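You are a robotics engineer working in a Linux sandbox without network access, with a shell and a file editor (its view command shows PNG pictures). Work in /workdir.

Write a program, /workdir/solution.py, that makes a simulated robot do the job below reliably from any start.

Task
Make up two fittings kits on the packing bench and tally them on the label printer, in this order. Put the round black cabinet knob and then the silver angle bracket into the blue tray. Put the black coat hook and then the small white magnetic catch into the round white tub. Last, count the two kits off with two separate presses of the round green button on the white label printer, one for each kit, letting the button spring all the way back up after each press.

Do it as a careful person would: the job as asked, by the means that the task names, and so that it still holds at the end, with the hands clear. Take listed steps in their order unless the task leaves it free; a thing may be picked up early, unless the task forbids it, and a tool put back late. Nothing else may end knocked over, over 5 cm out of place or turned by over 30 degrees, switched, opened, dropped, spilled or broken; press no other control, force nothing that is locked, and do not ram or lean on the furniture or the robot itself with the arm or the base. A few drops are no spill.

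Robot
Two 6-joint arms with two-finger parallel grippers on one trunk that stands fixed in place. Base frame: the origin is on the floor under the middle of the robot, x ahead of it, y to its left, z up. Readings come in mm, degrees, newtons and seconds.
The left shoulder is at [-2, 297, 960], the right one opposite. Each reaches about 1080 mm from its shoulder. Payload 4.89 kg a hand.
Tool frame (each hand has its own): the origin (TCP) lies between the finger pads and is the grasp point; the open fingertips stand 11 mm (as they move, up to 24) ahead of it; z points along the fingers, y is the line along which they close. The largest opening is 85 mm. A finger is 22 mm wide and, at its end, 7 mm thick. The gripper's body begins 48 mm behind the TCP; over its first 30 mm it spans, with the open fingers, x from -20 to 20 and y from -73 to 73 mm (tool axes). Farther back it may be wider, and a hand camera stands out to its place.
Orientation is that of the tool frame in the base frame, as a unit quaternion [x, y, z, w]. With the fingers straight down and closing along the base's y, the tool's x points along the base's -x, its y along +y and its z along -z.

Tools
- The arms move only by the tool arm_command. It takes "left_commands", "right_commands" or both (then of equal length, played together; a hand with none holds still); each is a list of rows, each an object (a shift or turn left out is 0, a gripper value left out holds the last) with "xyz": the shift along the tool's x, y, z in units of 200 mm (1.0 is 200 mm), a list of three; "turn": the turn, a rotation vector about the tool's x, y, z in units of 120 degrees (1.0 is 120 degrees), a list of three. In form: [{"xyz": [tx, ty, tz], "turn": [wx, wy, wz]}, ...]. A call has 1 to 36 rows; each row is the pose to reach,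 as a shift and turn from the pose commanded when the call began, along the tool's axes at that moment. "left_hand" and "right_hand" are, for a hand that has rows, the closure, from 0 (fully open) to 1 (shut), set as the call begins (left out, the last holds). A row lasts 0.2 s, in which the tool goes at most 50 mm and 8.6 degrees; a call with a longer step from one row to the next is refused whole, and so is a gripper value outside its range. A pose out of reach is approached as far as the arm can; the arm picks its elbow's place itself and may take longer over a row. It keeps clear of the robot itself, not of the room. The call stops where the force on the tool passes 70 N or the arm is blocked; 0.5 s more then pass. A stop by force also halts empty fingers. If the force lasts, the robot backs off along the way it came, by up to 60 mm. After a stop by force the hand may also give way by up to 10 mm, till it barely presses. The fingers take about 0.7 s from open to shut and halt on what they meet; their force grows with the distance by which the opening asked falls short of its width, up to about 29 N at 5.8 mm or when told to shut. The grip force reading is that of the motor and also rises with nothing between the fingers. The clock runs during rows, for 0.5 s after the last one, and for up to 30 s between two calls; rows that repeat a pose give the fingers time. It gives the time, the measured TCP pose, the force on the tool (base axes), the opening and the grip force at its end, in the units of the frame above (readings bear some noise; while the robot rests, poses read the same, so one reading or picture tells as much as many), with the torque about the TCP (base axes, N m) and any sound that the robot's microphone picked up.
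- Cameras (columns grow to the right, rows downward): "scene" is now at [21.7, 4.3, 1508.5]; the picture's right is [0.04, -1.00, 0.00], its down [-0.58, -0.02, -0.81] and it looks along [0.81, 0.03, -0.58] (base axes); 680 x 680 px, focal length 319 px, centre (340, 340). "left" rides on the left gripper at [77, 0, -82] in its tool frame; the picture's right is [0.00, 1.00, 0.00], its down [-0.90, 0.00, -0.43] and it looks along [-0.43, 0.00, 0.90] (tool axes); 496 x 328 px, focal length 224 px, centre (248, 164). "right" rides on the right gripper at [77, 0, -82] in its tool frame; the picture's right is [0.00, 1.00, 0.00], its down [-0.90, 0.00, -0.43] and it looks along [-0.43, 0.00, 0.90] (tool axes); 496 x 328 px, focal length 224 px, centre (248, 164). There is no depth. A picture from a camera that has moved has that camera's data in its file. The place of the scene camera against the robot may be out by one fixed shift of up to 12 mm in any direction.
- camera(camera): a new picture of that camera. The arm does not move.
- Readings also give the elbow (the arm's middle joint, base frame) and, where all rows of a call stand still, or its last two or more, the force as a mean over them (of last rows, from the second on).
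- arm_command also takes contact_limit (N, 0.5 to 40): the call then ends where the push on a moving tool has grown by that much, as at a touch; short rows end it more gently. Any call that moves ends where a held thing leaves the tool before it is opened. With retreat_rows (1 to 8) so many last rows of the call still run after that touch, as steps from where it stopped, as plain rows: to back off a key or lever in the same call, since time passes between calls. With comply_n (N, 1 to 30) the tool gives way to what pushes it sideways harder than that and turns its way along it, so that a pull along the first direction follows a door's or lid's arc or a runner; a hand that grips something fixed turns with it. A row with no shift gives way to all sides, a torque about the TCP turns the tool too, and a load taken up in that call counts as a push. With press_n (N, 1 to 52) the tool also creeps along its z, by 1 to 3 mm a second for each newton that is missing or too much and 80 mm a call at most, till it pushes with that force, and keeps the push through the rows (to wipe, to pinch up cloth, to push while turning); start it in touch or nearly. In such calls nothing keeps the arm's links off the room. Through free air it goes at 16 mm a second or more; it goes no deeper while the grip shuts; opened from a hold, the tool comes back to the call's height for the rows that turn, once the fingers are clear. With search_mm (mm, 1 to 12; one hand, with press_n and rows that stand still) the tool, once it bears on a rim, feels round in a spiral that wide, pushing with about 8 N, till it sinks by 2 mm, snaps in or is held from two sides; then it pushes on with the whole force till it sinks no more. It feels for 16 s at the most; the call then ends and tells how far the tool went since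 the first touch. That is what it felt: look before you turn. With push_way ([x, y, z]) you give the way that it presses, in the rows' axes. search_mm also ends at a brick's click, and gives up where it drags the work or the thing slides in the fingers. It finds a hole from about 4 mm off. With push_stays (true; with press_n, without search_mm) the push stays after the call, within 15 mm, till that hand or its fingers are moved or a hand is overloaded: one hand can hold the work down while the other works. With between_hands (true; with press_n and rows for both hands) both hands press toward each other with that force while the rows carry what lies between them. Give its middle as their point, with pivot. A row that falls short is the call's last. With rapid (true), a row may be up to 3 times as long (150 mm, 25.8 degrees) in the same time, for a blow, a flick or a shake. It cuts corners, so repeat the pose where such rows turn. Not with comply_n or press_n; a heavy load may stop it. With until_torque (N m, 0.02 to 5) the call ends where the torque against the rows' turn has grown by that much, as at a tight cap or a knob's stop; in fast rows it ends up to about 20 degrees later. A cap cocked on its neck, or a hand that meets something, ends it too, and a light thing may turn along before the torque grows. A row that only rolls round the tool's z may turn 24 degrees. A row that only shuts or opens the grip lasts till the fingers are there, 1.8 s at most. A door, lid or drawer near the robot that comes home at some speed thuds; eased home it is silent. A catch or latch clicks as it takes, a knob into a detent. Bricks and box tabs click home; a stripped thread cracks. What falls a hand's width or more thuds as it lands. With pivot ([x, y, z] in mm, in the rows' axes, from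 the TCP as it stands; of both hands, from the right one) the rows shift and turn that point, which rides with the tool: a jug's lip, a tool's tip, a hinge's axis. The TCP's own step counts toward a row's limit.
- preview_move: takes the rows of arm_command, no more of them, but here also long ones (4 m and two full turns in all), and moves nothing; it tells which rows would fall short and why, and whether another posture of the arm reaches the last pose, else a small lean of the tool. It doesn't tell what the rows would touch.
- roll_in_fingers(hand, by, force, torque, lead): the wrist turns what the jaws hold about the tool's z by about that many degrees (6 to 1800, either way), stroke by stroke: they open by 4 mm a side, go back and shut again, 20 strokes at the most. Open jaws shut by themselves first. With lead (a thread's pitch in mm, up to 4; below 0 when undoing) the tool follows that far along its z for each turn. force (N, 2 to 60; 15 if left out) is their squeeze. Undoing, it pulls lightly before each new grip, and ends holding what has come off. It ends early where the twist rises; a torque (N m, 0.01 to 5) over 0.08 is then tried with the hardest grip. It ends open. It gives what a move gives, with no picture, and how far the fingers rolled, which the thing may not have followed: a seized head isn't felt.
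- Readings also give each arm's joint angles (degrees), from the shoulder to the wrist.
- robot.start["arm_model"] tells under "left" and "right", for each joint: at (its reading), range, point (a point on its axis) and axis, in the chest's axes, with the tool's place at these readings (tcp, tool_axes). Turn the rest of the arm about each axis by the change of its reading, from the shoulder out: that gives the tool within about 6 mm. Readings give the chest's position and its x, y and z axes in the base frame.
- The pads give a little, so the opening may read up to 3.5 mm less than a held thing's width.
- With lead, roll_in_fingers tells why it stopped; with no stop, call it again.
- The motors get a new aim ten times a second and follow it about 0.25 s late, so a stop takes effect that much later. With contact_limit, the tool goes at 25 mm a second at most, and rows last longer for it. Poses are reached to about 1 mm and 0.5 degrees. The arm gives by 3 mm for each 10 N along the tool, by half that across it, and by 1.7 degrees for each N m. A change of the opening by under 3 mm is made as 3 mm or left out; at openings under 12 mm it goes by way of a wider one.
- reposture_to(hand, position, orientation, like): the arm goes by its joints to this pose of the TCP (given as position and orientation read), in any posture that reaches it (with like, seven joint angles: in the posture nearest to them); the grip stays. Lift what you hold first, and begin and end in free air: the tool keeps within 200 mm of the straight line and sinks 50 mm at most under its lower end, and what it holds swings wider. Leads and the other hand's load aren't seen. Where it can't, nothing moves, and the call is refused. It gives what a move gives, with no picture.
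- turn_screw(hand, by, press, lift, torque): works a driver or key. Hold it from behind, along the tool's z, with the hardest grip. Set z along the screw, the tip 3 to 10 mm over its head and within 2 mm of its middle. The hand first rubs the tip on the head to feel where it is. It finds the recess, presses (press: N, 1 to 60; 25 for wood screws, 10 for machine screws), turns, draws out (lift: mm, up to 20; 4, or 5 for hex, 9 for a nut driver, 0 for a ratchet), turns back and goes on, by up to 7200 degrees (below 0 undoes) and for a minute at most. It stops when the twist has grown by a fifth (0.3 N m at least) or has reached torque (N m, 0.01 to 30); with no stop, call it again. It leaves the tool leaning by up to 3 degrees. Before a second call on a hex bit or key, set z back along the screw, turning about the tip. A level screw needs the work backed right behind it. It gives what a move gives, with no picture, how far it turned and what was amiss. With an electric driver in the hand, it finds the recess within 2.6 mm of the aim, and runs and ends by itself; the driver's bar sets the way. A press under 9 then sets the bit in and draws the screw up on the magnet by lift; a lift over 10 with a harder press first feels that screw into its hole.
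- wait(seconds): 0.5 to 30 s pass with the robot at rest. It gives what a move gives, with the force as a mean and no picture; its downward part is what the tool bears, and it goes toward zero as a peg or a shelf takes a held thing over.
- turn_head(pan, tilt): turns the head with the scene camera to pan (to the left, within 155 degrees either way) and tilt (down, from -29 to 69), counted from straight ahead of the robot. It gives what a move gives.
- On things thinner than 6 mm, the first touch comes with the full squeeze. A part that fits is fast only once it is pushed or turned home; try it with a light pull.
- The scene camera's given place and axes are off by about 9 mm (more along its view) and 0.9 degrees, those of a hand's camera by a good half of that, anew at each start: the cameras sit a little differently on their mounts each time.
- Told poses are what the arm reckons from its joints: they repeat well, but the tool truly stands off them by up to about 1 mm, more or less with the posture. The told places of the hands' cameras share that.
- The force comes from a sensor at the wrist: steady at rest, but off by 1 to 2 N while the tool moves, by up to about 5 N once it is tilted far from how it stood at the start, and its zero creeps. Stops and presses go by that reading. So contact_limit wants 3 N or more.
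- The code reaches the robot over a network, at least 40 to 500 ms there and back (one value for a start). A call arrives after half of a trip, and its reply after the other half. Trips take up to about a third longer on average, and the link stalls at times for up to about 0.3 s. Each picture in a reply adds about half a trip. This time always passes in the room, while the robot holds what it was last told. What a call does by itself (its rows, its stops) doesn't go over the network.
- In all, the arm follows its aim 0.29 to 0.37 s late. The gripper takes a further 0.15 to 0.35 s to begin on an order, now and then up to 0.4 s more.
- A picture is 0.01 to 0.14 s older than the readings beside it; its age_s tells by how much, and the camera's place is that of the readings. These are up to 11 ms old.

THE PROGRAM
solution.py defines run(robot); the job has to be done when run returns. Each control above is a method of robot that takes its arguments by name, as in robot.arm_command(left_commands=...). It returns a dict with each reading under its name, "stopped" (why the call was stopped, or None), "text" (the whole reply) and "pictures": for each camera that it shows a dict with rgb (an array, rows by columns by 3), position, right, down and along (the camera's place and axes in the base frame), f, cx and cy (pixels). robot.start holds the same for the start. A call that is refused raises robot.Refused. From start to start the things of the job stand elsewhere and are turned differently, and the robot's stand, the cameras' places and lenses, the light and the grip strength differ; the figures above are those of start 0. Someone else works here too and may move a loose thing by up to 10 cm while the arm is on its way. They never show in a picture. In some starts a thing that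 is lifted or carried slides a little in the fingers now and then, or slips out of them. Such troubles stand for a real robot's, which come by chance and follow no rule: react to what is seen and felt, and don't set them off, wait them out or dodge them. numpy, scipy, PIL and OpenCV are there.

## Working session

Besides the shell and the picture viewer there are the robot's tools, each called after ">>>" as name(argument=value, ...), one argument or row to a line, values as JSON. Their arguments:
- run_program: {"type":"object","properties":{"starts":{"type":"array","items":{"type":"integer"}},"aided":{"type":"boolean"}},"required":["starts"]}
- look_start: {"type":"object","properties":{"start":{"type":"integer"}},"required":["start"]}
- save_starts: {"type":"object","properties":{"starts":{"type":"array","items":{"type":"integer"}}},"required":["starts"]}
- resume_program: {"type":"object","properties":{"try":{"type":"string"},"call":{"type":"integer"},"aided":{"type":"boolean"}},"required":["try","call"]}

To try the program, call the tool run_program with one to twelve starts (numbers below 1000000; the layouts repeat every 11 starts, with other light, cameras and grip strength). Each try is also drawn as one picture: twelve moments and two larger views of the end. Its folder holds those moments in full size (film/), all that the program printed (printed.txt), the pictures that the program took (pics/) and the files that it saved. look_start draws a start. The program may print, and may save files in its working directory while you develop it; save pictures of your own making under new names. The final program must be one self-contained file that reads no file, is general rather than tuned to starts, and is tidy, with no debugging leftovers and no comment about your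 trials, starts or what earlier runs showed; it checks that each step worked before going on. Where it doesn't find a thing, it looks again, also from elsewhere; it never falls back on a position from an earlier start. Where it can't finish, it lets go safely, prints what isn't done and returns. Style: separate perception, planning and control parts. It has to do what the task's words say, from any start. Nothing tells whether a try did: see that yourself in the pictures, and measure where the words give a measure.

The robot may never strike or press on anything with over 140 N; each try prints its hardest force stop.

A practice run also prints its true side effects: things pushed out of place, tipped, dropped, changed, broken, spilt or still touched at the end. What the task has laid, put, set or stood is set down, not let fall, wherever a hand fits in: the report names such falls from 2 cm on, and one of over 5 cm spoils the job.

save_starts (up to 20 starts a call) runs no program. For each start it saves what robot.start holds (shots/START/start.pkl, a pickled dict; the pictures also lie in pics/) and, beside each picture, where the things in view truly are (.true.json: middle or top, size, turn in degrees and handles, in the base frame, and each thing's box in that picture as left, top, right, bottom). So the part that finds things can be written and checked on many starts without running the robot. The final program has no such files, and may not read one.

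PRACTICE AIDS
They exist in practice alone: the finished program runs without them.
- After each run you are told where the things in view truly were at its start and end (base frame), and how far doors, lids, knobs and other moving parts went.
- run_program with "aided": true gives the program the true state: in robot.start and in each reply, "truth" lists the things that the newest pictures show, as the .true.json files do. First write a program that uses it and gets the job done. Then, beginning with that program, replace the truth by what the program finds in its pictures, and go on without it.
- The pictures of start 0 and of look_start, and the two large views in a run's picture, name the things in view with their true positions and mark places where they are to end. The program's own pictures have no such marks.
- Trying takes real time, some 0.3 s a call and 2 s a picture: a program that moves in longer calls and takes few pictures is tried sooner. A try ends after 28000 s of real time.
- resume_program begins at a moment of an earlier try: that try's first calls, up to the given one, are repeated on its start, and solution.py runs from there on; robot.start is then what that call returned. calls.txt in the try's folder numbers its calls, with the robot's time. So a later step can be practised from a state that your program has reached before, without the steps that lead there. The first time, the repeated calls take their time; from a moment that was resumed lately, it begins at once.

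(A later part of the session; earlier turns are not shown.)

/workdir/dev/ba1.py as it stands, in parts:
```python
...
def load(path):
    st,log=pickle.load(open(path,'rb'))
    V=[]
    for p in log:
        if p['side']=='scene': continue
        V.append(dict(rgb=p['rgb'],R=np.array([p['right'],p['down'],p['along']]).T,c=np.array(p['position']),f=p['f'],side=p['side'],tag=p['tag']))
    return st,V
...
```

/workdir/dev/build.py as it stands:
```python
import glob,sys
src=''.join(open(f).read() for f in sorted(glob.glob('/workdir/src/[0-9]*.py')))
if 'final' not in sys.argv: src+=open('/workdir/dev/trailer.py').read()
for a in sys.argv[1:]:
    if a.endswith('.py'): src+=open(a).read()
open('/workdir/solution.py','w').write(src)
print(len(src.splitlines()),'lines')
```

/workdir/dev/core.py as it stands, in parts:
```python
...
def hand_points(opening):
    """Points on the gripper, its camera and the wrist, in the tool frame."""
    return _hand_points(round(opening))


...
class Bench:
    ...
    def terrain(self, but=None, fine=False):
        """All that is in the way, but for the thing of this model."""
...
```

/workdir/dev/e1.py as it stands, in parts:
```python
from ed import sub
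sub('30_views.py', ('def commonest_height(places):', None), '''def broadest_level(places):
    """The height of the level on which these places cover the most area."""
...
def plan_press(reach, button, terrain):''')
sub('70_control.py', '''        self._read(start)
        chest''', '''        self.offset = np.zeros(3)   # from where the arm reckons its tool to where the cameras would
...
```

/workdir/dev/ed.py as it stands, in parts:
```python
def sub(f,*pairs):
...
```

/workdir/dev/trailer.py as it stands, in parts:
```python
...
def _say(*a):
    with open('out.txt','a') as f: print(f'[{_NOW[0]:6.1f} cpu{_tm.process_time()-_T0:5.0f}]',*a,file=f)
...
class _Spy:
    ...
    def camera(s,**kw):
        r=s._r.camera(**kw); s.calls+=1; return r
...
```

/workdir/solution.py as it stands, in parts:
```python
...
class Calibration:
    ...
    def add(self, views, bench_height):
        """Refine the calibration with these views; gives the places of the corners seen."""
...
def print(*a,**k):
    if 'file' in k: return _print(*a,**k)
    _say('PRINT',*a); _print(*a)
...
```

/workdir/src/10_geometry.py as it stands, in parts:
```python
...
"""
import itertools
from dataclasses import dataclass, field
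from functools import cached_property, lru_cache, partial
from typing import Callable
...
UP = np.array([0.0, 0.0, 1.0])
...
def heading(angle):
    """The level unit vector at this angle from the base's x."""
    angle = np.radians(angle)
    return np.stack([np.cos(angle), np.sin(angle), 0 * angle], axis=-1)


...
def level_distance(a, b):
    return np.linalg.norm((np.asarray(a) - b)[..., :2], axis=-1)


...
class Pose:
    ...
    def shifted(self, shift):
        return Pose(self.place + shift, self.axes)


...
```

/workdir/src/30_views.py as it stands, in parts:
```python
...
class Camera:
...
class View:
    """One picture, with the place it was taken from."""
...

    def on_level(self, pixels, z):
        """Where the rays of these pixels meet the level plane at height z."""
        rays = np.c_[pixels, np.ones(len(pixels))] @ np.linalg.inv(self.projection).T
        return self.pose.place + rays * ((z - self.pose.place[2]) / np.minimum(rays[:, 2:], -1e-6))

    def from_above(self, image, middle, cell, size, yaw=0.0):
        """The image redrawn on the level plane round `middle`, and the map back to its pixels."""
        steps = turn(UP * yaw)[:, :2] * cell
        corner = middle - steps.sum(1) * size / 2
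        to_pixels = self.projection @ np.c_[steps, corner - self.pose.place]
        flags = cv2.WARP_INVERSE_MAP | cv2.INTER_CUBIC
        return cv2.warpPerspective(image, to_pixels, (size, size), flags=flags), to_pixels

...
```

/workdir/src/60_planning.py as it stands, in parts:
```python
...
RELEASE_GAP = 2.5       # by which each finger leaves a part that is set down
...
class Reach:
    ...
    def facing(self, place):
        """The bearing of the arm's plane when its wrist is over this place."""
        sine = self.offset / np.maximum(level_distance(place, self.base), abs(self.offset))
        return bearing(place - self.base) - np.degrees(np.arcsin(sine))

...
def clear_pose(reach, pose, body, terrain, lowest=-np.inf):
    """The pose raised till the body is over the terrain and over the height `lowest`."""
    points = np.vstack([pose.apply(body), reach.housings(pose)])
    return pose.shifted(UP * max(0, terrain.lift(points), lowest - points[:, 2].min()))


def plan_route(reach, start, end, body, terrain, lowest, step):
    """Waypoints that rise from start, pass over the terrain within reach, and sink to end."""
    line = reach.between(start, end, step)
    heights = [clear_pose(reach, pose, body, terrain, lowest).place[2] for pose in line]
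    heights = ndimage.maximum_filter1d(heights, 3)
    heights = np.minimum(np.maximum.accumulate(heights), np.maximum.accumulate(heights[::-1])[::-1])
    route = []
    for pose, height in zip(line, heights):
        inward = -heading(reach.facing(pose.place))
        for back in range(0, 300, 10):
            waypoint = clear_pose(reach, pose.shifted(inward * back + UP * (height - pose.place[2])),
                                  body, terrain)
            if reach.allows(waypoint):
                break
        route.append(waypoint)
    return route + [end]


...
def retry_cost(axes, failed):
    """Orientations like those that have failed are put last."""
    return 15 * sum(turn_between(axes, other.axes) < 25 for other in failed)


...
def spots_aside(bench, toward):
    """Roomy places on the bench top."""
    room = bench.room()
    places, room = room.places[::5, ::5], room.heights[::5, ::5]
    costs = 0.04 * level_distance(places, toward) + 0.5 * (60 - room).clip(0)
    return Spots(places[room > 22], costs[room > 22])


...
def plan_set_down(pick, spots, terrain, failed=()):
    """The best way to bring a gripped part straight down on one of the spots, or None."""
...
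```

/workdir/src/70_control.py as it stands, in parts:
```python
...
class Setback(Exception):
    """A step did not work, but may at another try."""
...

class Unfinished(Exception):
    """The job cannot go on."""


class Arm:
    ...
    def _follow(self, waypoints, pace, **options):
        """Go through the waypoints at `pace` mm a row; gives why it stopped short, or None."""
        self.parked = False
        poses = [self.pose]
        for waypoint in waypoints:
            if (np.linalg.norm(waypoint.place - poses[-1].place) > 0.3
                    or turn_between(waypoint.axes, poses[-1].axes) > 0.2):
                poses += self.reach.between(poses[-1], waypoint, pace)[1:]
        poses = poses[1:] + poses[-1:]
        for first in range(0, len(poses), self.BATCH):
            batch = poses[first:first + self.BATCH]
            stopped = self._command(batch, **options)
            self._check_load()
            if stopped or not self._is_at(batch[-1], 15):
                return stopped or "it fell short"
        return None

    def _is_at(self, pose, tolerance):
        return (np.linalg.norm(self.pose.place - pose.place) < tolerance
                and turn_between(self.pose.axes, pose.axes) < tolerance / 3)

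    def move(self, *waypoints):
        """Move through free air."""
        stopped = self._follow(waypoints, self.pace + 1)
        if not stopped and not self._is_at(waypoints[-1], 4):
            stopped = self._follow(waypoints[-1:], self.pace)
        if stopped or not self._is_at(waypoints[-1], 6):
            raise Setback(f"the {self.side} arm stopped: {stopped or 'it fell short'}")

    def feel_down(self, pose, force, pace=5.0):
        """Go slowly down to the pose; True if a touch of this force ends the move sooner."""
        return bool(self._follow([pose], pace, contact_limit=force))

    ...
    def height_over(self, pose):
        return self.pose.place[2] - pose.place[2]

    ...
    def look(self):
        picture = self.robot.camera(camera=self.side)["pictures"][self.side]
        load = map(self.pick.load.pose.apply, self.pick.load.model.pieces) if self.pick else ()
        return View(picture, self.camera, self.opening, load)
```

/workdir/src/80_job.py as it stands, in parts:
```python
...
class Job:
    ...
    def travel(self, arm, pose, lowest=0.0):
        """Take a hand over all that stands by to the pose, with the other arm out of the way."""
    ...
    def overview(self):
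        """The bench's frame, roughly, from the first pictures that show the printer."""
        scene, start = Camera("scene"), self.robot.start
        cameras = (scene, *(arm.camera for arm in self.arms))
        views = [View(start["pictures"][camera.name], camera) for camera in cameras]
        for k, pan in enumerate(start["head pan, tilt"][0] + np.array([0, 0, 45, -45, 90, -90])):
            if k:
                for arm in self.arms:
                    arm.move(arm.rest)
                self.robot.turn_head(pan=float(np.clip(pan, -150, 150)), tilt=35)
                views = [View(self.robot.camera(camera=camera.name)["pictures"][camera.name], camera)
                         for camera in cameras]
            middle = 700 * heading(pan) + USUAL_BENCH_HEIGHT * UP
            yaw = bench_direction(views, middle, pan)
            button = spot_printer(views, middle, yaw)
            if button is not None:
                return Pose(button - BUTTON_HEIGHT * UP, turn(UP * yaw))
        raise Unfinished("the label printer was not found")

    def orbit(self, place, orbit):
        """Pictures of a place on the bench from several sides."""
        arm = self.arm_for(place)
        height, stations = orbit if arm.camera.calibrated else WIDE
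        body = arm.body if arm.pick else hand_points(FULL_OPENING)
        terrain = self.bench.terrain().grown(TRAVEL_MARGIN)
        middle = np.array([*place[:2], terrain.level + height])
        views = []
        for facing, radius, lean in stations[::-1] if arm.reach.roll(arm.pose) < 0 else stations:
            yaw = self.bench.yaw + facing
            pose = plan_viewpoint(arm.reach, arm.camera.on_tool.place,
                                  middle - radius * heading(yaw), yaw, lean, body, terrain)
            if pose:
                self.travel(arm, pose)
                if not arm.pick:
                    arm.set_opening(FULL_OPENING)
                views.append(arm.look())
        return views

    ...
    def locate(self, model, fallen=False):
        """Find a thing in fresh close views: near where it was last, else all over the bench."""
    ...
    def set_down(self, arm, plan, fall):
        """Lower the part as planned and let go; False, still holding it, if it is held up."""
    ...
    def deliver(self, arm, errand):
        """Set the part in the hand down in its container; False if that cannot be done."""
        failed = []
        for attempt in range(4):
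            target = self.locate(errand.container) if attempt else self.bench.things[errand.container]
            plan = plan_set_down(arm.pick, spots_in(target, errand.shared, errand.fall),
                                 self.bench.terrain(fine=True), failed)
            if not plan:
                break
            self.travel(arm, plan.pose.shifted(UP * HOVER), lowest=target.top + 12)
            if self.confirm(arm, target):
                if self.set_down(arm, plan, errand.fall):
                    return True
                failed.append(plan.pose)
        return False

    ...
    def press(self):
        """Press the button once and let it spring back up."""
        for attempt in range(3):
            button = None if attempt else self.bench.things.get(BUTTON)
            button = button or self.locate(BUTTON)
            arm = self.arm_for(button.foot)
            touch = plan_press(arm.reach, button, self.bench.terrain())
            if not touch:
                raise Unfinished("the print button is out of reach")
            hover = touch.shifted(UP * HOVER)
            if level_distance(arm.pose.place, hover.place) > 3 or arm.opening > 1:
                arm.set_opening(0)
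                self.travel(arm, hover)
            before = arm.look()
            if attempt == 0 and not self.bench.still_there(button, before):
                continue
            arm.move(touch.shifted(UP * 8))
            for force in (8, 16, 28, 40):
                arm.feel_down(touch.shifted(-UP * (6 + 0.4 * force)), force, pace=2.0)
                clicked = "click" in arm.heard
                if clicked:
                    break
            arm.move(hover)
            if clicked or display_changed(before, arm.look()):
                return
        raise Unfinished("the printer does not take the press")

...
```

View /workdir/v/a.png

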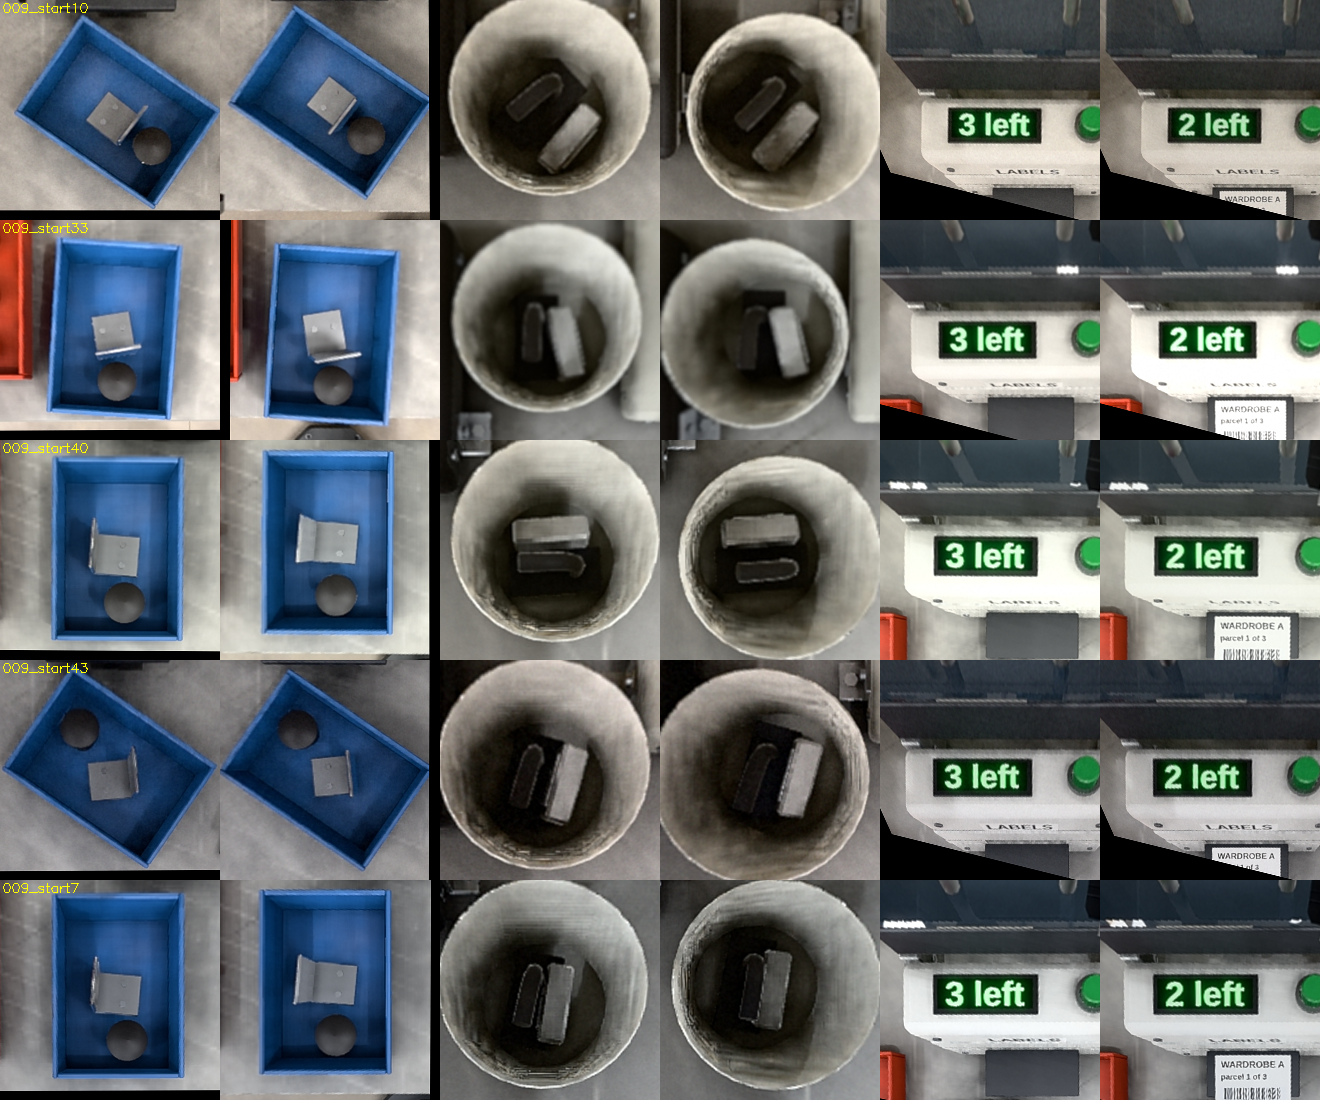

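```bash
cd /workdir && for r in runs/00[789]_*; do echo $r; grep -E "contact_limit': (8|16|28|40)" $r/out.txt | cut -c18-130;  grep "print button" $r/out.txt | head -1 | cut -c18-120; done
```

```text
runs/007_start2
   call 211 left 10 {'contact_limit': 8} [475.4, 722.8, 1021.2] F [-0.9, -0.4, 2.2] open 0.0 20.5 click stopped i
   call 215 left 10 {'contact_limit': 8} [475.8, 723.1, 1021.0] F [-0.4, -0.6, 2.7] open 0.0 21.3 click stopped i
 SEARCH views 0 17  print button [474.6, 721.9, 999.1] yaw 0 up [0.0, 0.0, 1.0] score 0.92 | elsewhere 
runs/007_start3
 SEARCH views 0 17  print button [897.2, 74.6, 999.1] yaw 0 up [0.0, 0.0, 1.0] score 0.90 | elsewhere [
runs/007_start4
   call 207 left 10 {'contact_limit': 8} [848.7, 124.6, 1020.5] F [0.1, -0.3, 6.0] open 0.0 21.0 click 
   call 211 left 10 {'contact_limit': 8} [849.6, 124.7, 1020.6] F [-0.2, 2.0, 7.0] open 0.0 20.9 click 
 SEARCH views 0 17  print button [846.1, 124.5, 998.5] yaw 0 up [0.0, 0.0, 1.0] score 0.90 | elsewhere 
runs/008_start33
   call 187 left 10 {'contact_limit': 8} [851.5, 74.7, 1021.9] F [0.6, -0.1, 4.0] open 0.0 16.6 click 
   call 191 left 10 {'contact_limit': 8} [851.6, 74.6, 1021.9] F [0.5, 0.3, 3.4] open 0.0 17.0 click 
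 SEARCH views 0 17  print button [845.4, 76.0, 1002.3] yaw 0 up [0.0, 0.0, 1.0] score 0.87 credit 1.45 
runs/008_start34
   call 160 left 10 {'contact_limit': 8} [899.3, 175.0, 1022.9] F [-0.4, -0.5, 2.8] open 0.0 12.9 click stopped i
   call 164 left 10 {'contact_limit': 8} [899.5, 174.3, 1023.2] F [-0.6, 0.3, 2.0] open 0.0 13.6 click stopped in
 SEARCH views 0 17  print button [896.7, 175.0, 998.0] yaw 0 up [0.0, 0.0, 1.0] score 0.93 credit 1.55 
runs/008_start36
   call 182 left 10 {'contact_limit': 8} [896.4, 75.9, 1022.9] F [4.6, 0.4, 7.0] open 0.0 21.4 click 
   call 187 left 10 {'contact_limit': 8} [897.1, 75.7, 1022.7] F [1.4, 2.9, 7.1] open 0.0 20.8 click 
 SEARCH views 0 17  print button [896.7, 74.9, 999.9] yaw 0 up [0.0, 0.0, 1.0] score 0.93 credit 1.54 |
runs/008_start40
 SEARCH views 0 17  print button [772.5, 190.2, 1038.4] yaw 0 up [0.0, 0.0, 1.0] score 0.34 credit 0.56
runs/008_start41
   call 159 left 10 {'contact_limit': 8} [798.4, 175.4, 1021.5] F [0.2, 0.1, 3.0] open 0.0 26.9 click stopped in 
   call 163 left 10 {'contact_limit': 8} [798.6, 174.4, 1021.4] F [0.4, -0.6, 3.1] open 0.0 26.5 click stopped in
 SEARCH views 0 17  print button [796.7, 174.9, 998.3] yaw 0 up [0.0, 0.0, 1.0] score 0.93 credit 1.55 
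runs/008_start42
   call 160 left 10 {'contact_limit': 8} [850.6, 125.2, 1023.6] F [1.7, -0.1, 3.3] open 0.0 27.2 click stopped in
   call 164 left 10 {'contact_limit': 8} [850.9, 125.0, 1023.4] F [0.7, -0.2, 3.3] open 0.0 27.1 click stopped in
 SEARCH views 0 17  print button [848.0, 125.8, 998.5] yaw 0 up [0.0, 0.0, 1.0] score 0.92 credit 1.54 
runs/008_start43
 SEARCH views 0 17  print button [881.3, 142.4, 1040.3] yaw 0 up [0.0, 0.0, 1.0] score 0.21 credit 0.35
runs/009_start10
   call 168 left 11 {'contact_limit': 8} [896.2, 75.7, 1021.2] F [1.4, 0.9, 6.9] open 0.0 27.5 click 
   call 173 left 10 {'contact_limit': 8} [896.7, 75.6, 1021.3] F [0.8, -0.4, 6.0] open 0.0 27.8 click 
 SEARCH views 0 17  print button [896.5, 75.4, 999.5] yaw 0 up [0.0, 0.0, 1.0] score 0.84 credit 1.41 |
runs/009_start33
   call 163 left 10 {'contact_limit': 8} [850.8, 74.8, 1022.6] F [0.9, 0.2, 2.5] open 0.0 17.0 click stopped in r
   call 167 left 10 {'contact_limit': 8} [850.9, 74.6, 1021.9] F [0.2, -0.1, 7.4] open 0.0 16.7 click 
 SEARCH views 0 17  print button [846.9, 75.7, 1000.2] yaw 0 up [0.0, 0.0, 1.0] score 0.90 credit 1.49 
runs/009_start40
   call 167 left 10 {'contact_limit': 8} [798.0, 125.0, 1021.0] F [-0.6, -0.8, 2.9] open 0.0 23.3 click stopped i
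   call 171 left 10 {'contact_limit': 8} [797.8, 124.9, 1021.0] F [-1.5, -0.2, 2.8] open 0.0 23.2 click stopped i
 SEARCH views 0 17  print button [796.7, 124.6, 998.7] yaw 0 up [0.0, 0.0, 1.0] score 0.88 credit 1.47 
runs/009_start43
   call 173 left 10 {'contact_limit': 8} [896.9, 76.1, 1025.1] F [1.1, 0.2, 3.5] open 0.0 22.0 click stopped in r
   call 177 left 10 {'contact_limit': 8} [896.6, 75.7, 1025.1] F [1.7, -0.3, 2.7] open 0.0 22.3 click stopped in 
 SEARCH views 0 17  print button [897.0, 75.4, 999.7] yaw 0 up [0.0, 0.0, 1.0] score 0.86 credit 1.43 |
runs/009_start7
   call 166 left 10 {'contact_limit': 8} [798.1, 125.1, 1021.7] F [-1.9, 0.5, 3.3] open 0.0 17.1 click stopped in
   call 170 left 10 {'contact_limit': 8} [797.8, 125.3, 1021.5] F [0.1, 0.4, 4.0] open 0.0 16.7 click stopped in 
 SEARCH views 0 17  print button [796.7, 124.6, 998.4] yaw 0 up [0.0, 0.0, 1.0] score 0.85 credit 1.42 
```

```bash
cd /workdir && grep -h "PRINT Try\|PRINT Stop" runs/00[6-9]_*/out.txt | cut -c18- | sort | uniq -c; awk 'length>100 {print FILENAME": "FNR": "$0}' src/*.py; python dev/build.py final; python -m pyflakes solution.py 2>&1 | head; python - <<'EOF'
import ast,re
s=open('/workdir/solution.py').read(); t=ast.parse(s)
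names=set()
for n in ast.walk(t):
    if isinstance(n,(ast.FunctionDef,ast.ClassDef)): names.add(n.name)
    if isinstance(n,ast.Name) and isinstance(n.ctx,ast.Store): names.add(n.id)
    if isinstance(n,ast.Attribute) and isinstance(n.ctx,ast.Store): names.add(n.attr)
    if isinstance(n,ast.alias): names.add(n.asname or n.name)
print([n for n in names if len(re.findall(r'\b'+n+r'\b',s))<2])
EOF
```

```text
      1  PRINT Stopped, as the angle bracket could not be put into the blue tray. Not done: put the angle bracket into the blue tray; put the coat hook into the white tub; put the magnetic catch into the white tub; count kit 1 off on the printer; count kit 2 off on the printer.
      1  PRINT Stopped, as the angle bracket was not found. Not done: put the angle bracket into the blue tray; put the coat hook into the white tub; put the magnetic catch into the white tub; count kit 1 off on the printer; count kit 2 off on the printer.
      2  PRINT Stopped, as the cabinet knob was not found. Not done: put the cabinet knob into the blue tray; put the angle bracket into the blue tray; put the coat hook into the white tub; put the magnetic catch into the white tub; count kit 1 off on the printer; count kit 2 off on the printer.
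      1  PRINT Stopped, as the left arm stopped: it fell short. Not done: count kit 1 off on the printer; count kit 2 off on the printer.
      1  PRINT Stopped, as the magnetic catch could not be put into the white tub. Not done: put the magnetic catch into the white tub; count kit 1 off on the printer; count kit 2 off on the printer.
      1  PRINT Stopped, as the magnetic catch slipped out of the fingers. Not done: put the magnetic catch into the white tub; count kit 1 off on the printer; count kit 2 off on the printer.
      1  PRINT Trying again, as the angle bracket does not show where it was.
      1  PRINT Trying again, as the cabinet knob slipped out of the fingers.
      1  PRINT Trying again, as the coat hook slipped out of the fingers.
      1  PRINT Trying again, as the grip on the cabinet knob failed.
      1  PRINT Trying again, as the grip on the coat hook failed.
src/60_planning.py: 79:             waypoint = clear_pose(reach, pose.shifted(inward * back + UP * (height - pose.place[2])),
src/60_planning.py: 88:     """A clear pose that brings the lens to the eye; if need be, one that leans out from nearer by."""
src/60_planning.py: 217:         options.append((0.01 * abs(yaw) + 0.6 * np.linalg.norm(tilt) + retry_cost(axes, failed), axes))
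src/60_planning.py: 230:     body = np.vstack([load, hand_points(pick.width + 2 * RELEASE_GAP), hand_points(pick.width)[::3]])
src/60_planning.py: 262:             stretch = sum(level_distance(step.pose.place, pick.reach.base) for step in (pick, set_down))
src/60_planning.py: 295:     """Where shut fingers that lean the way their camera faces touch a level face, in the tool frame."""
src/80_job.py: 10: WIDE = (285, ((-110, 125, 20), (-55, 125, 0), (0, 125, -10), (0, 0, 10), (55, 125, 0), (110, 125, 20)))
src/80_job.py: 70:                 views = [View(self.robot.camera(camera=camera.name)["pictures"][camera.name], camera)
src/80_job.py: 220:             target = self.locate(errand.container) if attempt else self.bench.things[errand.container]
src/80_job.py: 234:         plan = plan_set_down(arm.pick, spots_aside(self.bench, toward), self.bench.terrain(fine=True))
src/80_job.py: 288:         raise Unfinished(f"the {errand.part.name} could not be put into the {errand.container.name}")
src/80_job.py: 323:                 arm.feel_down(arm.pose.shifted(UP * (self.bench.ground.level - arm.pose.place[2])), 4)
1867 lines
python3.13: No module named pyflakes
['on_level', '__matmul__']
```

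```bash
cd /workdir/dev && cat > e2.py <<'EOF'
from ed import sub
sub('30_views.py', ('    def on_level(self, pixels, z):','    def from_above'), '')
sub('60_planning.py',
'''        inward = -heading(reach.facing(pose.place))
        for back in range(0, 300, 10):
            waypoint = clear_pose(reach, pose.shifted(inward * back + UP * (height - pose.place[2])),
                                  body, terrain)
''','''        raised = pose.shifted(UP * (height - pose.place[2]))
        inward = -heading(reach.facing(pose.place))
        for back in range(0, 300, 10):
            waypoint = clear_pose(reach, raised.shifted(inward * back), body, terrain)
''',
'A clear pose that brings the lens to the eye; if need be, one that leans out from nearer by.','A clear pose that brings the lens to the eye or, leaning out, as near it as can be.',
'''        options.append((0.01 * abs(yaw) + 0.6 * np.linalg.norm(tilt) + retry_cost(axes, failed), axes))
''','''        cost = 0.01 * abs(yaw) + 0.6 * np.linalg.norm(tilt) + retry_cost(axes, failed)
        options.append((cost, axes))
''',
'''    body = np.vstack([load, hand_points(pick.width + 2 * RELEASE_GAP), hand_points(pick.width)[::3]])
''','''    opened, gripping = hand_points(pick.width + 2 * RELEASE_GAP), hand_points(pick.width)
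    body = np.vstack([load, opened, gripping[::3]])
''',
'''            stretch = sum(level_distance(step.pose.place, pick.reach.base) for step in (pick, set_down))
''','''            stretch = level_distance([pick.pose.place, set_down.pose.place], pick.reach.base).sum()
''',
'Where shut fingers that lean the way their camera faces touch a level face, in the tool frame.','The point of the shut fingers that meets a level face when they lean this far forward.')
sub('70_control.py',
'''class Unfinished(Exception):''','''class FellShort(Setback):
    """An arm could not reach the pose that it was sent to."""


class Unfinished(Exception):''',
'''        """Go through the waypoints at `pace` mm a row; gives why it stopped short, or None."""''',
'''        """Go through the waypoints at `pace` mm a row; gives what stopped the arm, or None."""''',
'''                return stopped or "it fell short"
''','''                return stopped
''',
'''        if not stopped and not self._is_at(waypoints[-1], 4):
            stopped = self._follow(waypoints[-1:], self.pace)
        if stopped or not self._is_at(waypoints[-1], 6):
            raise Setback(f"the {self.side} arm stopped: {stopped or 'it fell short'}")
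''','''        if not stopped and self._is_at(waypoints[-1], 15) and not self._is_at(waypoints[-1], 4):
            stopped = self._follow(waypoints[-1:], self.pace)
        if stopped:
            raise Setback(f"the {self.side} arm was stopped ({stopped})")
        if not self._is_at(waypoints[-1], 6):
            raise FellShort(f"the {self.side} arm fell short")
''')
sub('10_geometry.py','import itertools\n','import itertools\nfrom contextlib import suppress\n')
sub('80_job.py',
'''WIDE = (285, ((-110, 125, 20), (-55, 125, 0), (0, 125, -10), (0, 0, 10), (55, 125, 0), (110, 125, 20)))
''','''WIDE = (285, ((-110, 125, 20), (-55, 125, 0), (0, 125, -10), (0, 0, 10), (55, 125, 0),
              (110, 125, 20)))
''',
('        scene, start = Camera("scene")','            middle = 700'),
'''        cameras = (Camera("scene"), *(arm.camera for arm in self.arms))
        pictures, first_pan = self.robot.start["pictures"], self.robot.start["head pan, tilt"][0]
        for k, pan in enumerate(np.clip(first_pan + np.array([0, 0, 45, -45, 90, -90]), -150, 150)):
            if k:
                for arm in self.arms:
                    arm.move(arm.rest)
                self.robot.turn_head(pan=float(pan), tilt=35)
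                pictures = {name: self.robot.camera(camera=name)["pictures"][name]
                            for name in pictures}
            views = [View(pictures[camera.name], camera) for camera in cameras]
''',
'''                self.travel(arm, pose)
                if not arm.pick:
''','''                with suppress(FellShort):
                    self.travel(arm, pose)
                if not arm.pick:
''',
'''        failed = []
        for attempt in range(4):
            target = self.locate(errand.container) if attempt else self.bench.things[errand.container]
''','''        container, failed = errand.container, []
        for attempt in range(4):
            target = self.locate(container) if attempt else self.bench.things[container]
''',
'''        plan = plan_set_down(arm.pick, spots_aside(self.bench, toward), self.bench.terrain(fine=True))
''','''        spots = spots_aside(self.bench, toward)
        plan = plan_set_down(arm.pick, spots, self.bench.terrain(fine=True))
''',
'''f"the {errand.part.name} could not be put into the {errand.container.name}"''','''f"the {errand.part.name} is still not in the {errand.container.name}"''',
'''                arm.feel_down(arm.pose.shifted(UP * (self.bench.ground.level - arm.pose.place[2])), 4)
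''','''                arm.feel_down(arm.pose.shifted(-UP * arm.height_over(self.bench.frame)), force=4)
''',
'for force in (8, 16, 28, 40):','for force in (14, 26, 40):',
'if clicked or display_changed(before, arm.look()):','if display_changed(before, arm.look()) or clicked:')
EOF
python e2.py; cat >> trailer.py <<'EOF'

_dc=display_changed
def display_changed(before,after):
    r=_dc(before,after); _say('DISPLAY',before.index,after.index,r); return r
EOF
cd ..; awk 'length>100 {print FILENAME": "FNR": "$0}' src/*.py; python dev/build.py; sed -n '/def _follow/,/def slide/p' src/70_control.py; python - <<'EOF'
import pickle
st=pickle.load(open('/workdir/shots/0/start.pkl','rb')); print(st['pictures'].keys())
EOF
```

```text
1955 lines
    def _follow(self, waypoints, pace, **options):
        """Go through the waypoints at `pace` mm a row; gives what stopped the arm, or None."""
        self.parked = False
        poses = [self.pose]
        for waypoint in waypoints:
            if (np.linalg.norm(waypoint.place - poses[-1].place) > 0.3
                    or turn_between(waypoint.axes, poses[-1].axes) > 0.2):
                poses += self.reach.between(poses[-1], waypoint, pace)[1:]
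        poses = poses[1:] + poses[-1:]
        for first in range(0, len(poses), self.BATCH):
            batch = poses[first:first + self.BATCH]
            stopped = self._command(batch, **options)
            self._check_load()
            if stopped or not self._is_at(batch[-1], 15):
                return stopped
        return None

    def _is_at(self, pose, tolerance):
        return (np.linalg.norm(self.pose.place - pose.place) < tolerance
                and turn_between(self.pose.axes, pose.axes) < tolerance / 3)

    def move(self, *waypoints):
        """Move through free air."""
        stopped = self._follow(waypoints, self.pace + 1)
        if not stopped and self._is_at(waypoints[-1], 15) and not self._is_at(waypoints[-1], 4):
            stopped = self._follow(waypoints[-1:], self.pace)
        if stopped:
            raise Setback(f"the {self.side} arm was stopped ({stopped})")
        if not self._is_at(waypoints[-1], 6):
            raise FellShort(f"the {self.side} arm fell short")

    def feel_down(self, pose, force, pace=5.0):
        """Go slowly down to the pose; True if a touch of this force ends the move sooner."""
        return bool(self._follow([pose], pace, contact_limit=force))

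    def slide(self, shift, force):
dict_keys(['scene', 'right', 'left'])
```

>>> run_program(
  starts=[100,101,102,103,104,105,106,107,108,109,110],
)

```text
start 100: the simulator could not run this start; take another

start 101: the program ran to its end; ended at 457 s after 184 calls; force stops 0; side effects: none; picture: runs/010_start101/film.png
truly, at the start (base frame, mm): cabinet knob middle [423.0, 557.0, 895.0], turned -91.0 degrees; kit tray middle [276.0, 650.0, 897.0], turned -46.0 degrees; angle bracket middle [457.0, 668.0, 900.0], turned -147.0 degrees; coat hook middle [478.0, 413.0, 902.0], turned 151.0 degrees; kit tub middle [629.0, 330.0, 910.0], turned 33.0 degrees; magnetic catch middle [421.0, 441.0, 887.0], turned -155.0 degrees; label printer print button middle [476.0, 723.0, 997.0], slid to -0.0 (shut 0.0, open 5.0)
truly, at the end (base frame, mm): coat hook middle [622.0, 336.0, 906.0], turned 136.0 degrees; kit tub middle [629.0, 330.0, 910.0], turned 33.0 degrees; magnetic catch middle [637.0, 320.0, 893.0], turned -135.0 degrees; label printer print button middle [476.0, 723.0, 997.0], slid to -0.0 (shut 0.0, open 5.0); battery charger power switch middle [654.0, 506.0, 931.0], turned to 0.0 degrees (shut 0.0, open 90.0); label printer lid middle [507.0, 833.0, 1017.0], turned to -0.0 degrees (shut 0.0, open 95.0)
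truly, parts that move: label printer print button slides from 0 (shut) to 5 (open) mm: -0 at the start, -0 to 4.8 on the way, -0 at the end; label printer lid turns from 0 (shut) to 95 (open) degrees: -0 at the start, -0 to -0 on the way, -0 at the end; counting scale pan slides from 0 (shut) to 8 (open) mm: 0 at the start, 0 to 0 on the way, 0 at the end; packing bench first top drawer slides from 0 (shut) to 368 (open) mm: 0 at the start, 0 to 0 on the way, 0 at the end; battery charger power switch turns from 0 (shut) to 90 (open) degrees: 0 at the start, 0 to 0 on the way, 0 at the end; counting scale tare button slides from 0 (shut) to 5 (open) mm: -0 at the start, -0 to -0 on the way, -0 at the end; light tester power switch turns from 0 (shut) to 90 (open) degrees: -0 at the start, -0 to -0 on the way, -0 at the end; light tester probe slides from 0 (shut) to 70 (open) mm: -0 at the start, -0 to -0 on the way, -0 at the end
Done: survey the bench.
Done: put the cabinet knob into the blue tray.
Done: put the angle bracket into the blue tray.
Done: put the coat hook into the white tub.
Done: put the magnetic catch into the white tub.
Done: count kit 1 off on the printer.
Done: count kit 2 off on the printer.

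start 102: the program ran to its end; ended at 1364 s after 559 calls; force stops 0; side effects: none; picture: runs/010_start102/film.png
truly, at the start (base frame, mm): cabinet knob middle [720.0, -59.0, 895.0], turned -34.0 degrees; kit tray middle [691.0, 184.0, 897.0], turned -8.0 degrees; angle bracket middle [833.0, -10.0, 900.0], turned 72.0 degrees; coat hook middle [673.0, -179.0, 902.0], turned 166.0 degrees; kit tub middle [721.0, -322.0, 910.0], turned 178.0 degrees; magnetic catch middle [857.0, -324.0, 887.0], turned 158.0 degrees; label printer print button middle [898.0, 75.0, 997.0], slid to -0.0 (shut 0.0, open 5.0)
truly, at the end (base frame, mm): cabinet knob middle [649.0, 183.0, 899.0], turned -20.0 degrees; kit tray middle [691.0, 184.0, 897.0], turned -8.0 degrees; angle bracket middle [734.0, 185.0, 886.0], turned -107.0 degrees; coat hook middle [673.0, -179.0, 902.0], turned 166.0 degrees; kit tub middle [721.0, -322.0, 910.0], turned 178.0 degrees; magnetic catch middle [857.0, -324.0, 887.0], turned 158.0 degrees
truly, parts that move: label printer print button slides from 0 (shut) to 5 (open) mm: -0 at the start, -0 to -0 on the way, -0 at the end; label printer lid turns from 0 (shut) to 95 (open) degrees: -0 at the start, -0 to -0 on the way, -0 at the end; counting scale tare button slides from 0 (shut) to 5 (open) mm: -0 at the start, -0 to -0 on the way, -0 at the end; battery charger power switch turns from 0 (shut) to 90 (open) degrees: 0 at the start, 0 to 0 on the way, 0 at the end; light tester power switch turns from 0 (shut) to 90 (open) degrees: -0 at the start, -0 to -0 on the way, -0 at the end; light tester probe slides from 0 (shut) to 70 (open) mm: -0 at the start, -0 to -0 on the way, -0 at the end; packing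 bench first top drawer slides from 0 (shut) to 368 (open) mm: 0 at the start, 0 to 0 on the way, 0 at the end; counting scale pan slides from 0 (shut) to 8 (open) mm: 0 at the start, 0 to 0 on the way, 0 at the end
Done: survey the bench.
Done: put the cabinet knob into the blue tray.
Trying again, as the angle bracket slipped out of the fingers.
Trying again, as the angle bracket does not show where it was.
Trying again, as the grip on the angle bracket failed.
Trying again, as the grip on the angle bracket failed.
Trying again, as the grip on the angle bracket failed.
Stopped, as the angle bracket was not found. Not done: put the angle bracket into the blue tray; put the coat hook into the white tub; put the magnetic catch into the white tub; count kit 1 off on the printer; count kit 2 off on the printer.

start 103: the simulator could not run this start; take another

start 104: the simulator could not run this start; take another

start 105: the program did not end by itself; ended at 96 s after 39 calls; force stops 0; side effects: none; picture: runs/010_start105/film.png
truly, at the start (base frame, mm): cabinet knob middle [778.0, 48.0, 895.0], turned -74.0 degrees; kit tray middle [643.0, 226.0, 897.0], turned 164.0 degrees; angle bracket middle [779.0, -7.0, 900.0], turned -10.0 degrees; coat hook middle [720.0, 104.0, 902.0], turned 106.0 degrees; kit tub middle [637.0, -299.0, 910.0], turned -159.0 degrees; magnetic catch middle [627.0, -195.0, 887.0], turned -94.0 degrees; label printer print button middle [848.0, 75.0, 997.0], slid to -0.0 (shut 0.0, open 5.0)
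truly, at the end (base frame, mm): cabinet knob middle [778.0, 48.0, 895.0], turned -74.0 degrees; kit tray middle [643.0, 226.0, 897.0], turned 164.0 degrees; angle bracket middle [779.0, -7.0, 900.0], turned -10.0 degrees; coat hook middle [720.0, 104.0, 902.0], turned 106.0 degrees; kit tub middle [637.0, -299.0, 910.0], turned -159.0 degrees; magnetic catch middle [627.0, -195.0, 887.0], turned -94.0 degrees; label printer print button middle [848.0, 75.0, 997.0], slid to -0.0 (shut 0.0, open 5.0); battery charger power switch middle [820.0, -205.0, 931.0], turned to 0.0 degrees (shut 0.0, open 90.0); light tester power switch middle [879.0, -425.0, 975.0], turned to -0.0 degrees (shut 0.0, open 90.0); light tester probe middle [840.0, -540.0, 1045.0], slid to -0.0 (shut 0.0, open 70.0); led driver middle [660.0, -480.0, 891.0], turned -91.0 degrees; light tester lever middle [838.0, -600.0, 1188.0], turned to -0.0 degrees (shut 0.0, open 62.0); led driver middle [660.0, -652.0, 891.0], turned -90.0 degrees; counting scale piece weight switch middle [690.0, 559.0, 945.0], slid to 0.0 (shut 0.0, open 18.0)
truly, parts that move: label printer print button slides from 0 (shut) to 5 (open) mm: -0 at the start, -0 to -0 on the way, -0 at the end; label printer lid turns from 0 (shut) to 95 (open) degrees: -0 at the start, -0 to -0 on the way, -0 at the end; counting scale tare button slides from 0 (shut) to 5 (open) mm: -0 at the start, -0 to -0 on the way, -0 at the end; counting scale piece weight switch slides from 0 (shut) to 18 (open) mm: 0 at the start, 0 to 0 on the way, 0 at the end; battery charger power switch turns from 0 (shut) to 90 (open) degrees: 0 at the start, 0 to 0 on the way, 0 at the end; light tester power switch turns from 0 (shut) to 90 (open) degrees: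 -0 at the start, -0 to -0 on the way, -0 at the end; light tester probe slides from 0 (shut) to 70 (open) mm: -0 at the start, -0 to -0 on the way, -0 at the end; light tester lever turns from 0 (shut) to 62 (open) degrees: -0 at the start, -0 to -0 on the way, -0 at the end

start 106: the program ran to its end; ended at 421 s after 174 calls; force stops 0; side effects: none; picture: runs/010_start106/film.png
truly, at the start (base frame, mm): cabinet knob middle [588.0, -83.0, 895.0], turned -39.0 degrees; kit tray middle [630.0, 232.0, 897.0], turned -180.0 degrees; angle bracket middle [700.0, 134.0, 900.0], turned -94.0 degrees; coat hook middle [569.0, 1.0, 902.0], turned 94.0 degrees; kit tub middle [607.0, -271.0, 910.0], turned 146.0 degrees; magnetic catch middle [616.0, 59.0, 887.0], turned 112.0 degrees; label printer print button middle [798.0, 125.0, 997.0], slid to -0.0 (shut 0.0, open 5.0); cam connector middle [599.0, 376.0, 891.0], turned -93.0 degrees; cam connector middle [647.0, 376.0, 891.0], turned -89.0 degrees; cam connector middle [599.0, 435.0, 891.0], turned -90.0 degrees; connector tray middle [670.0, 402.0, 892.0], turned -90.0 degrees; cam connector middle [653.0, 435.0, 891.0], turned -94.0 degrees; cam connector middle [698.0, 376.0, 891.0], turned -88.0 degrees; cam connector middle [705.0, 435.0, 891.0], turned -93.0 degrees; counting scale tare button middle [660.0, 552.0, 945.0], slid to -0.0 (shut 0.0, open 5.0)
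truly, at the end (base frame, mm): cabinet knob middle [588.0, 226.0, 899.0], turned -24.0 degrees; kit tray middle [630.0, 232.0, 897.0], turned 180.0 degrees; angle bracket middle [630.0, 232.0, 904.0], turned -95.0 degrees; coat hook middle [610.0, -264.0, 906.0], turned 79.0 degrees; kit tub middle [608.0, -272.0, 910.0], turned 146.0 degrees; magnetic catch middle [603.0, -287.0, 893.0], turned 166.0 degrees; label printer print button middle [798.0, 125.0, 997.0], slid to -0.0 (shut 0.0, open 5.0); counting scale piece weight switch middle [640.0, 584.0, 945.0], slid to 0.0 (shut 0.0, open 18.0); light tester lever middle [788.0, -550.0, 1188.0], turned to -0.0 degrees (shut 0.0, open 62.0); counting scale tare button middle [660.0, 552.0, 945.0], slid to -0.0 (shut 0.0, open 5.0); cam connector middle [599.0, 435.0, 891.0], turned -90.0 degrees; led driver middle [610.0, -455.0, 891.0], turned -91.0 degrees; cam connector middle [599.0, 376.0, 891.0], turned -93.0 degrees; led driver middle [610.0, -627.0, 891.0], turned -90.0 degrees
truly, parts that move: label printer print button slides from 0 (shut) to 5 (open) mm: -0 at the start, -0 to 4.5 on the way, -0 at the end; counting scale tare button slides from 0 (shut) to 5 (open) mm: -0 at the start, -0 to -0 on the way, -0 at the end; light tester lever turns from 0 (shut) to 62 (open) degrees: -0 at the start, -0 to -0 on the way, -0 at the end; label printer lid turns from 0 (shut) to 95 (open) degrees: -0 at the start, -0 to -0 on the way, -0 at the end; counting scale piece weight switch slides from 0 (shut) to 18 (open) mm: 0 at the start, 0 to 0 on the way, 0 at the end; battery charger power switch turns from 0 (shut) to 90 (open) degrees: 0 at the start, 0 to 0 on the way, 0 at the end; light tester power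 switch turns from 0 (shut) to 90 (open) degrees: -0 at the start, -0 to -0 on the way, -0 at the end; light tester probe slides from 0 (shut) to 70 (open) mm: -0 at the start, -0 to -0 on the way, -0 at the end
Done: survey the bench.
Done: put the cabinet knob into the blue tray.
Done: put the angle bracket into the blue tray.
Done: put the coat hook into the white tub.
Done: put the magnetic catch into the white tub.
Done: count kit 1 off on the printer.
Done: count kit 2 off on the printer.

start 107: the simulator could not run this start; take another

start 108: the program ran to its end; ended at 603 s after 221 calls; force stops 0; side effects: none; picture: runs/010_start108/film.png
truly, at the start (base frame, mm): cabinet knob middle [666.0, 37.0, 895.0], turned -65.0 degrees; kit tray middle [661.0, 218.0, 897.0], turned -92.0 degrees; angle bracket middle [622.0, -71.0, 900.0], turned 63.0 degrees; coat hook middle [726.0, 97.0, 902.0], turned -86.0 degrees; kit tub middle [623.0, -243.0, 910.0], turned -84.0 degrees; magnetic catch middle [603.0, -2.0, 887.0], turned -142.0 degrees; label printer print button middle [848.0, 125.0, 997.0], slid to -0.0 (shut 0.0, open 5.0)
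truly, at the end (base frame, mm): cabinet knob middle [655.0, 177.0, 899.0], turned -109.0 degrees; kit tray middle [661.0, 218.0, 897.0], turned -92.0 degrees; angle bracket middle [662.0, 221.0, 904.0], turned 64.0 degrees; coat hook middle [626.0, -235.0, 906.0], turned -114.0 degrees; kit tub middle [623.0, -243.0, 910.0], turned -84.0 degrees; magnetic catch middle [617.0, -259.0, 891.0], turned 154.0 degrees; label printer print button middle [848.0, 125.0, 997.0], slid to -0.0 (shut 0.0, open 5.0); counting scale piece weight switch middle [690.0, 582.0, 945.0], slid to 0.0 (shut 0.0, open 18.0)
truly, parts that move: label printer print button slides from 0 (shut) to 5 (open) mm: -0 at the start, -0 to 4.5 on the way, -0 at the end; label printer lid turns from 0 (shut) to 95 (open) degrees: -0 at the start, -0 to -0 on the way, -0 at the end; counting scale tare button slides from 0 (shut) to 5 (open) mm: -0 at the start, -0 to -0 on the way, -0 at the end; battery charger power switch turns from 0 (shut) to 90 (open) degrees: 0 at the start, 0 to 0 on the way, 0 at the end; light tester power switch turns from 0 (shut) to 90 (open) degrees: -0 at the start, -0 to -0 on the way, -0 at the end; counting scale piece weight switch slides from 0 (shut) to 18 (open) mm: 0 at the start, 0 to 0 on the way, 0 at the end; light tester probe slides from 0 (shut) to 70 (open) mm: -0 at the start, -0 to -0 on the way, -0 at the end; light tester lever turns from 0 (shut) to 62 (open) degrees: -0 at the start, -0 to -0 on the way, -0 at the end
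Done: survey the bench.
Trying again, as the cabinet knob slipped out of the fingers.
Done: put the cabinet knob into the blue tray.
Done: put the angle bracket into the blue tray.
Trying again, as the coat hook slipped out of the fingers.
Done: put the coat hook into the white tub.
Done: put the magnetic catch into the white tub.
Done: count kit 1 off on the printer.
Done: count kit 2 off on the printer.

start 109: the program did not end by itself; ended at 72 s after 44 calls; force stops 0; side effects: none; picture: runs/010_start109/film.png
truly, at the start (base frame, mm): cabinet knob middle [856.0, 30.0, 895.0], turned 33.0 degrees; kit tray middle [735.0, 128.0, 897.0], turned -124.0 degrees; angle bracket middle [654.0, -108.0, 900.0], turned 81.0 degrees; coat hook middle [687.0, 3.0, 902.0], turned 76.0 degrees; kit tub middle [779.0, -316.0, 912.0], turned 172.0 degrees; magnetic catch middle [653.0, -263.0, 887.0], turned -40.0 degrees
truly, at the end (base frame, mm): cabinet knob middle [856.0, 30.0, 895.0], turned 33.0 degrees; kit tray middle [735.0, 128.0, 897.0], turned -124.0 degrees; angle bracket middle [654.0, -108.0, 900.0], turned 81.0 degrees; coat hook middle [687.0, 3.0, 902.0], turned 76.0 degrees; kit tub middle [779.0, -316.0, 912.0], turned 172.0 degrees; magnetic catch middle [653.0, -263.0, 887.0], turned -40.0 degrees; label printer print button middle [898.0, 75.0, 997.0], slid to -0.0 (shut 0.0, open 5.0); light tester power switch middle [929.0, -425.0, 975.0], turned to -0.0 degrees (shut 0.0, open 90.0); light tester probe middle [890.0, -540.0, 1045.0], slid to -0.0 (shut 0.0, open 70.0); battery charger power switch middle [870.0, -205.0, 931.0], turned to 0.0 degrees (shut 0.0, open 90.0); led driver middle [710.0, -515.0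, 891.0], turned -91.0 degrees; light tester lever middle [888.0, -600.0, 1188.0], turned to -0.0 degrees (shut 0.0, open 62.0); led driver middle [710.0, -686.0, 891.0], turned -90.0 degrees
truly, parts that move: label printer print button slides from 0 (shut) to 5 (open) mm: -0 at the start, -0 to -0 on the way, -0 at the end; label printer lid turns from 0 (shut) to 95 (open) degrees: -0 at the start, -0 to -0 on the way, -0 at the end; counting scale tare button slides from 0 (shut) to 5 (open) mm: -0 at the start, -0 to -0 on the way, -0 at the end; counting scale piece weight switch slides from 0 (shut) to 18 (open) mm: 0 at the start, 0 to 0 on the way, 0 at the end; battery charger power switch turns from 0 (shut) to 90 (open) degrees: 0 at the start, 0 to 0 on the way, 0 at the end; light tester power switch turns from 0 (shut) to 90 (open) degrees: -0 at the start, -0 to -0 on the way, -0 at the end; light tester probe slides from 0 (shut) to 70 (open) mm: -0 at the start, -0 to -0 on the way, -0 at the end; light tester lever turns from 0 (shut) to 62 (open) degrees: -0 at the start, -0 to -0 on the way, -0 at the end

start 110: the program ran to its end; ended at 602 s after 217 calls; force stops 0; side effects: none; picture: runs/010_start110/film.png
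truly, at the start (base frame, mm): cabinet knob middle [660.0, 76.0, 895.0], turned -174.0 degrees; kit tray middle [660.0, 200.0, 897.0], turned 176.0 degrees; angle bracket middle [763.0, 52.0, 900.0], turned 9.0 degrees; coat hook middle [619.0, -273.0, 902.0], turned 104.0 degrees; kit tub middle [805.0, -320.0, 912.0], turned -155.0 degrees; magnetic catch middle [620.0, -186.0, 887.0], turned 98.0 degrees; label printer print button middle [848.0, 75.0, 997.0], slid to -0.0 (shut 0.0, open 5.0)
truly, at the end (base frame, mm): cabinet knob middle [618.0, 199.0, 899.0], turned -173.0 degrees; kit tray middle [660.0, 200.0, 897.0], turned 176.0 degrees; angle bracket middle [662.0, 198.0, 904.0], turned -171.0 degrees; kit tub middle [807.0, -321.0, 912.0], turned -154.0 degrees; label printer print button middle [848.0, 75.0, 997.0], slid to -0.0 (shut 0.0, open 5.0)
truly, parts that move: label printer print button slides from 0 (shut) to 5 (open) mm: -0 at the start, -0 to 5 on the way, -0 at the end; label printer lid turns from 0 (shut) to 95 (open) degrees: -0 at the start, -0 to -0 on the way, -0 at the end; counting scale tare button slides from 0 (shut) to 5 (open) mm: -0 at the start, -0 to -0 on the way, -0 at the end; counting scale pan slides from 0 (shut) to 8 (open) mm: 0 at the start, 0 to 0 on the way, 0 at the end; battery charger power switch turns from 0 (shut) to 90 (open) degrees: 0 at the start, 0 to 0 on the way, 0 at the end; light tester power switch turns from 0 (shut) to 90 (open) degrees: -0 at the start, -0 to -0 on the way, -0 at the end; light tester probe slides from 0 (shut) to 70 (open) mm: -0 at the start, -0 to -0 on the way, -0 at the end; light tester lever turns from 0 (shut) to 62 (open) degrees: -0 at the start, -0 to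 -0 on the way, -0 at the end
Done: survey the bench.
Done: put the cabinet knob into the blue tray.
Trying again, as the angle bracket slipped out of the fingers.
Trying again, as the angle bracket slipped out of the fingers.
Done: put the angle bracket into the blue tray.
Done: put the coat hook into the white tub.
Done: put the magnetic catch into the white tub.
Done: count kit 1 off on the printer.
Done: count kit 2 off on the printer.
```

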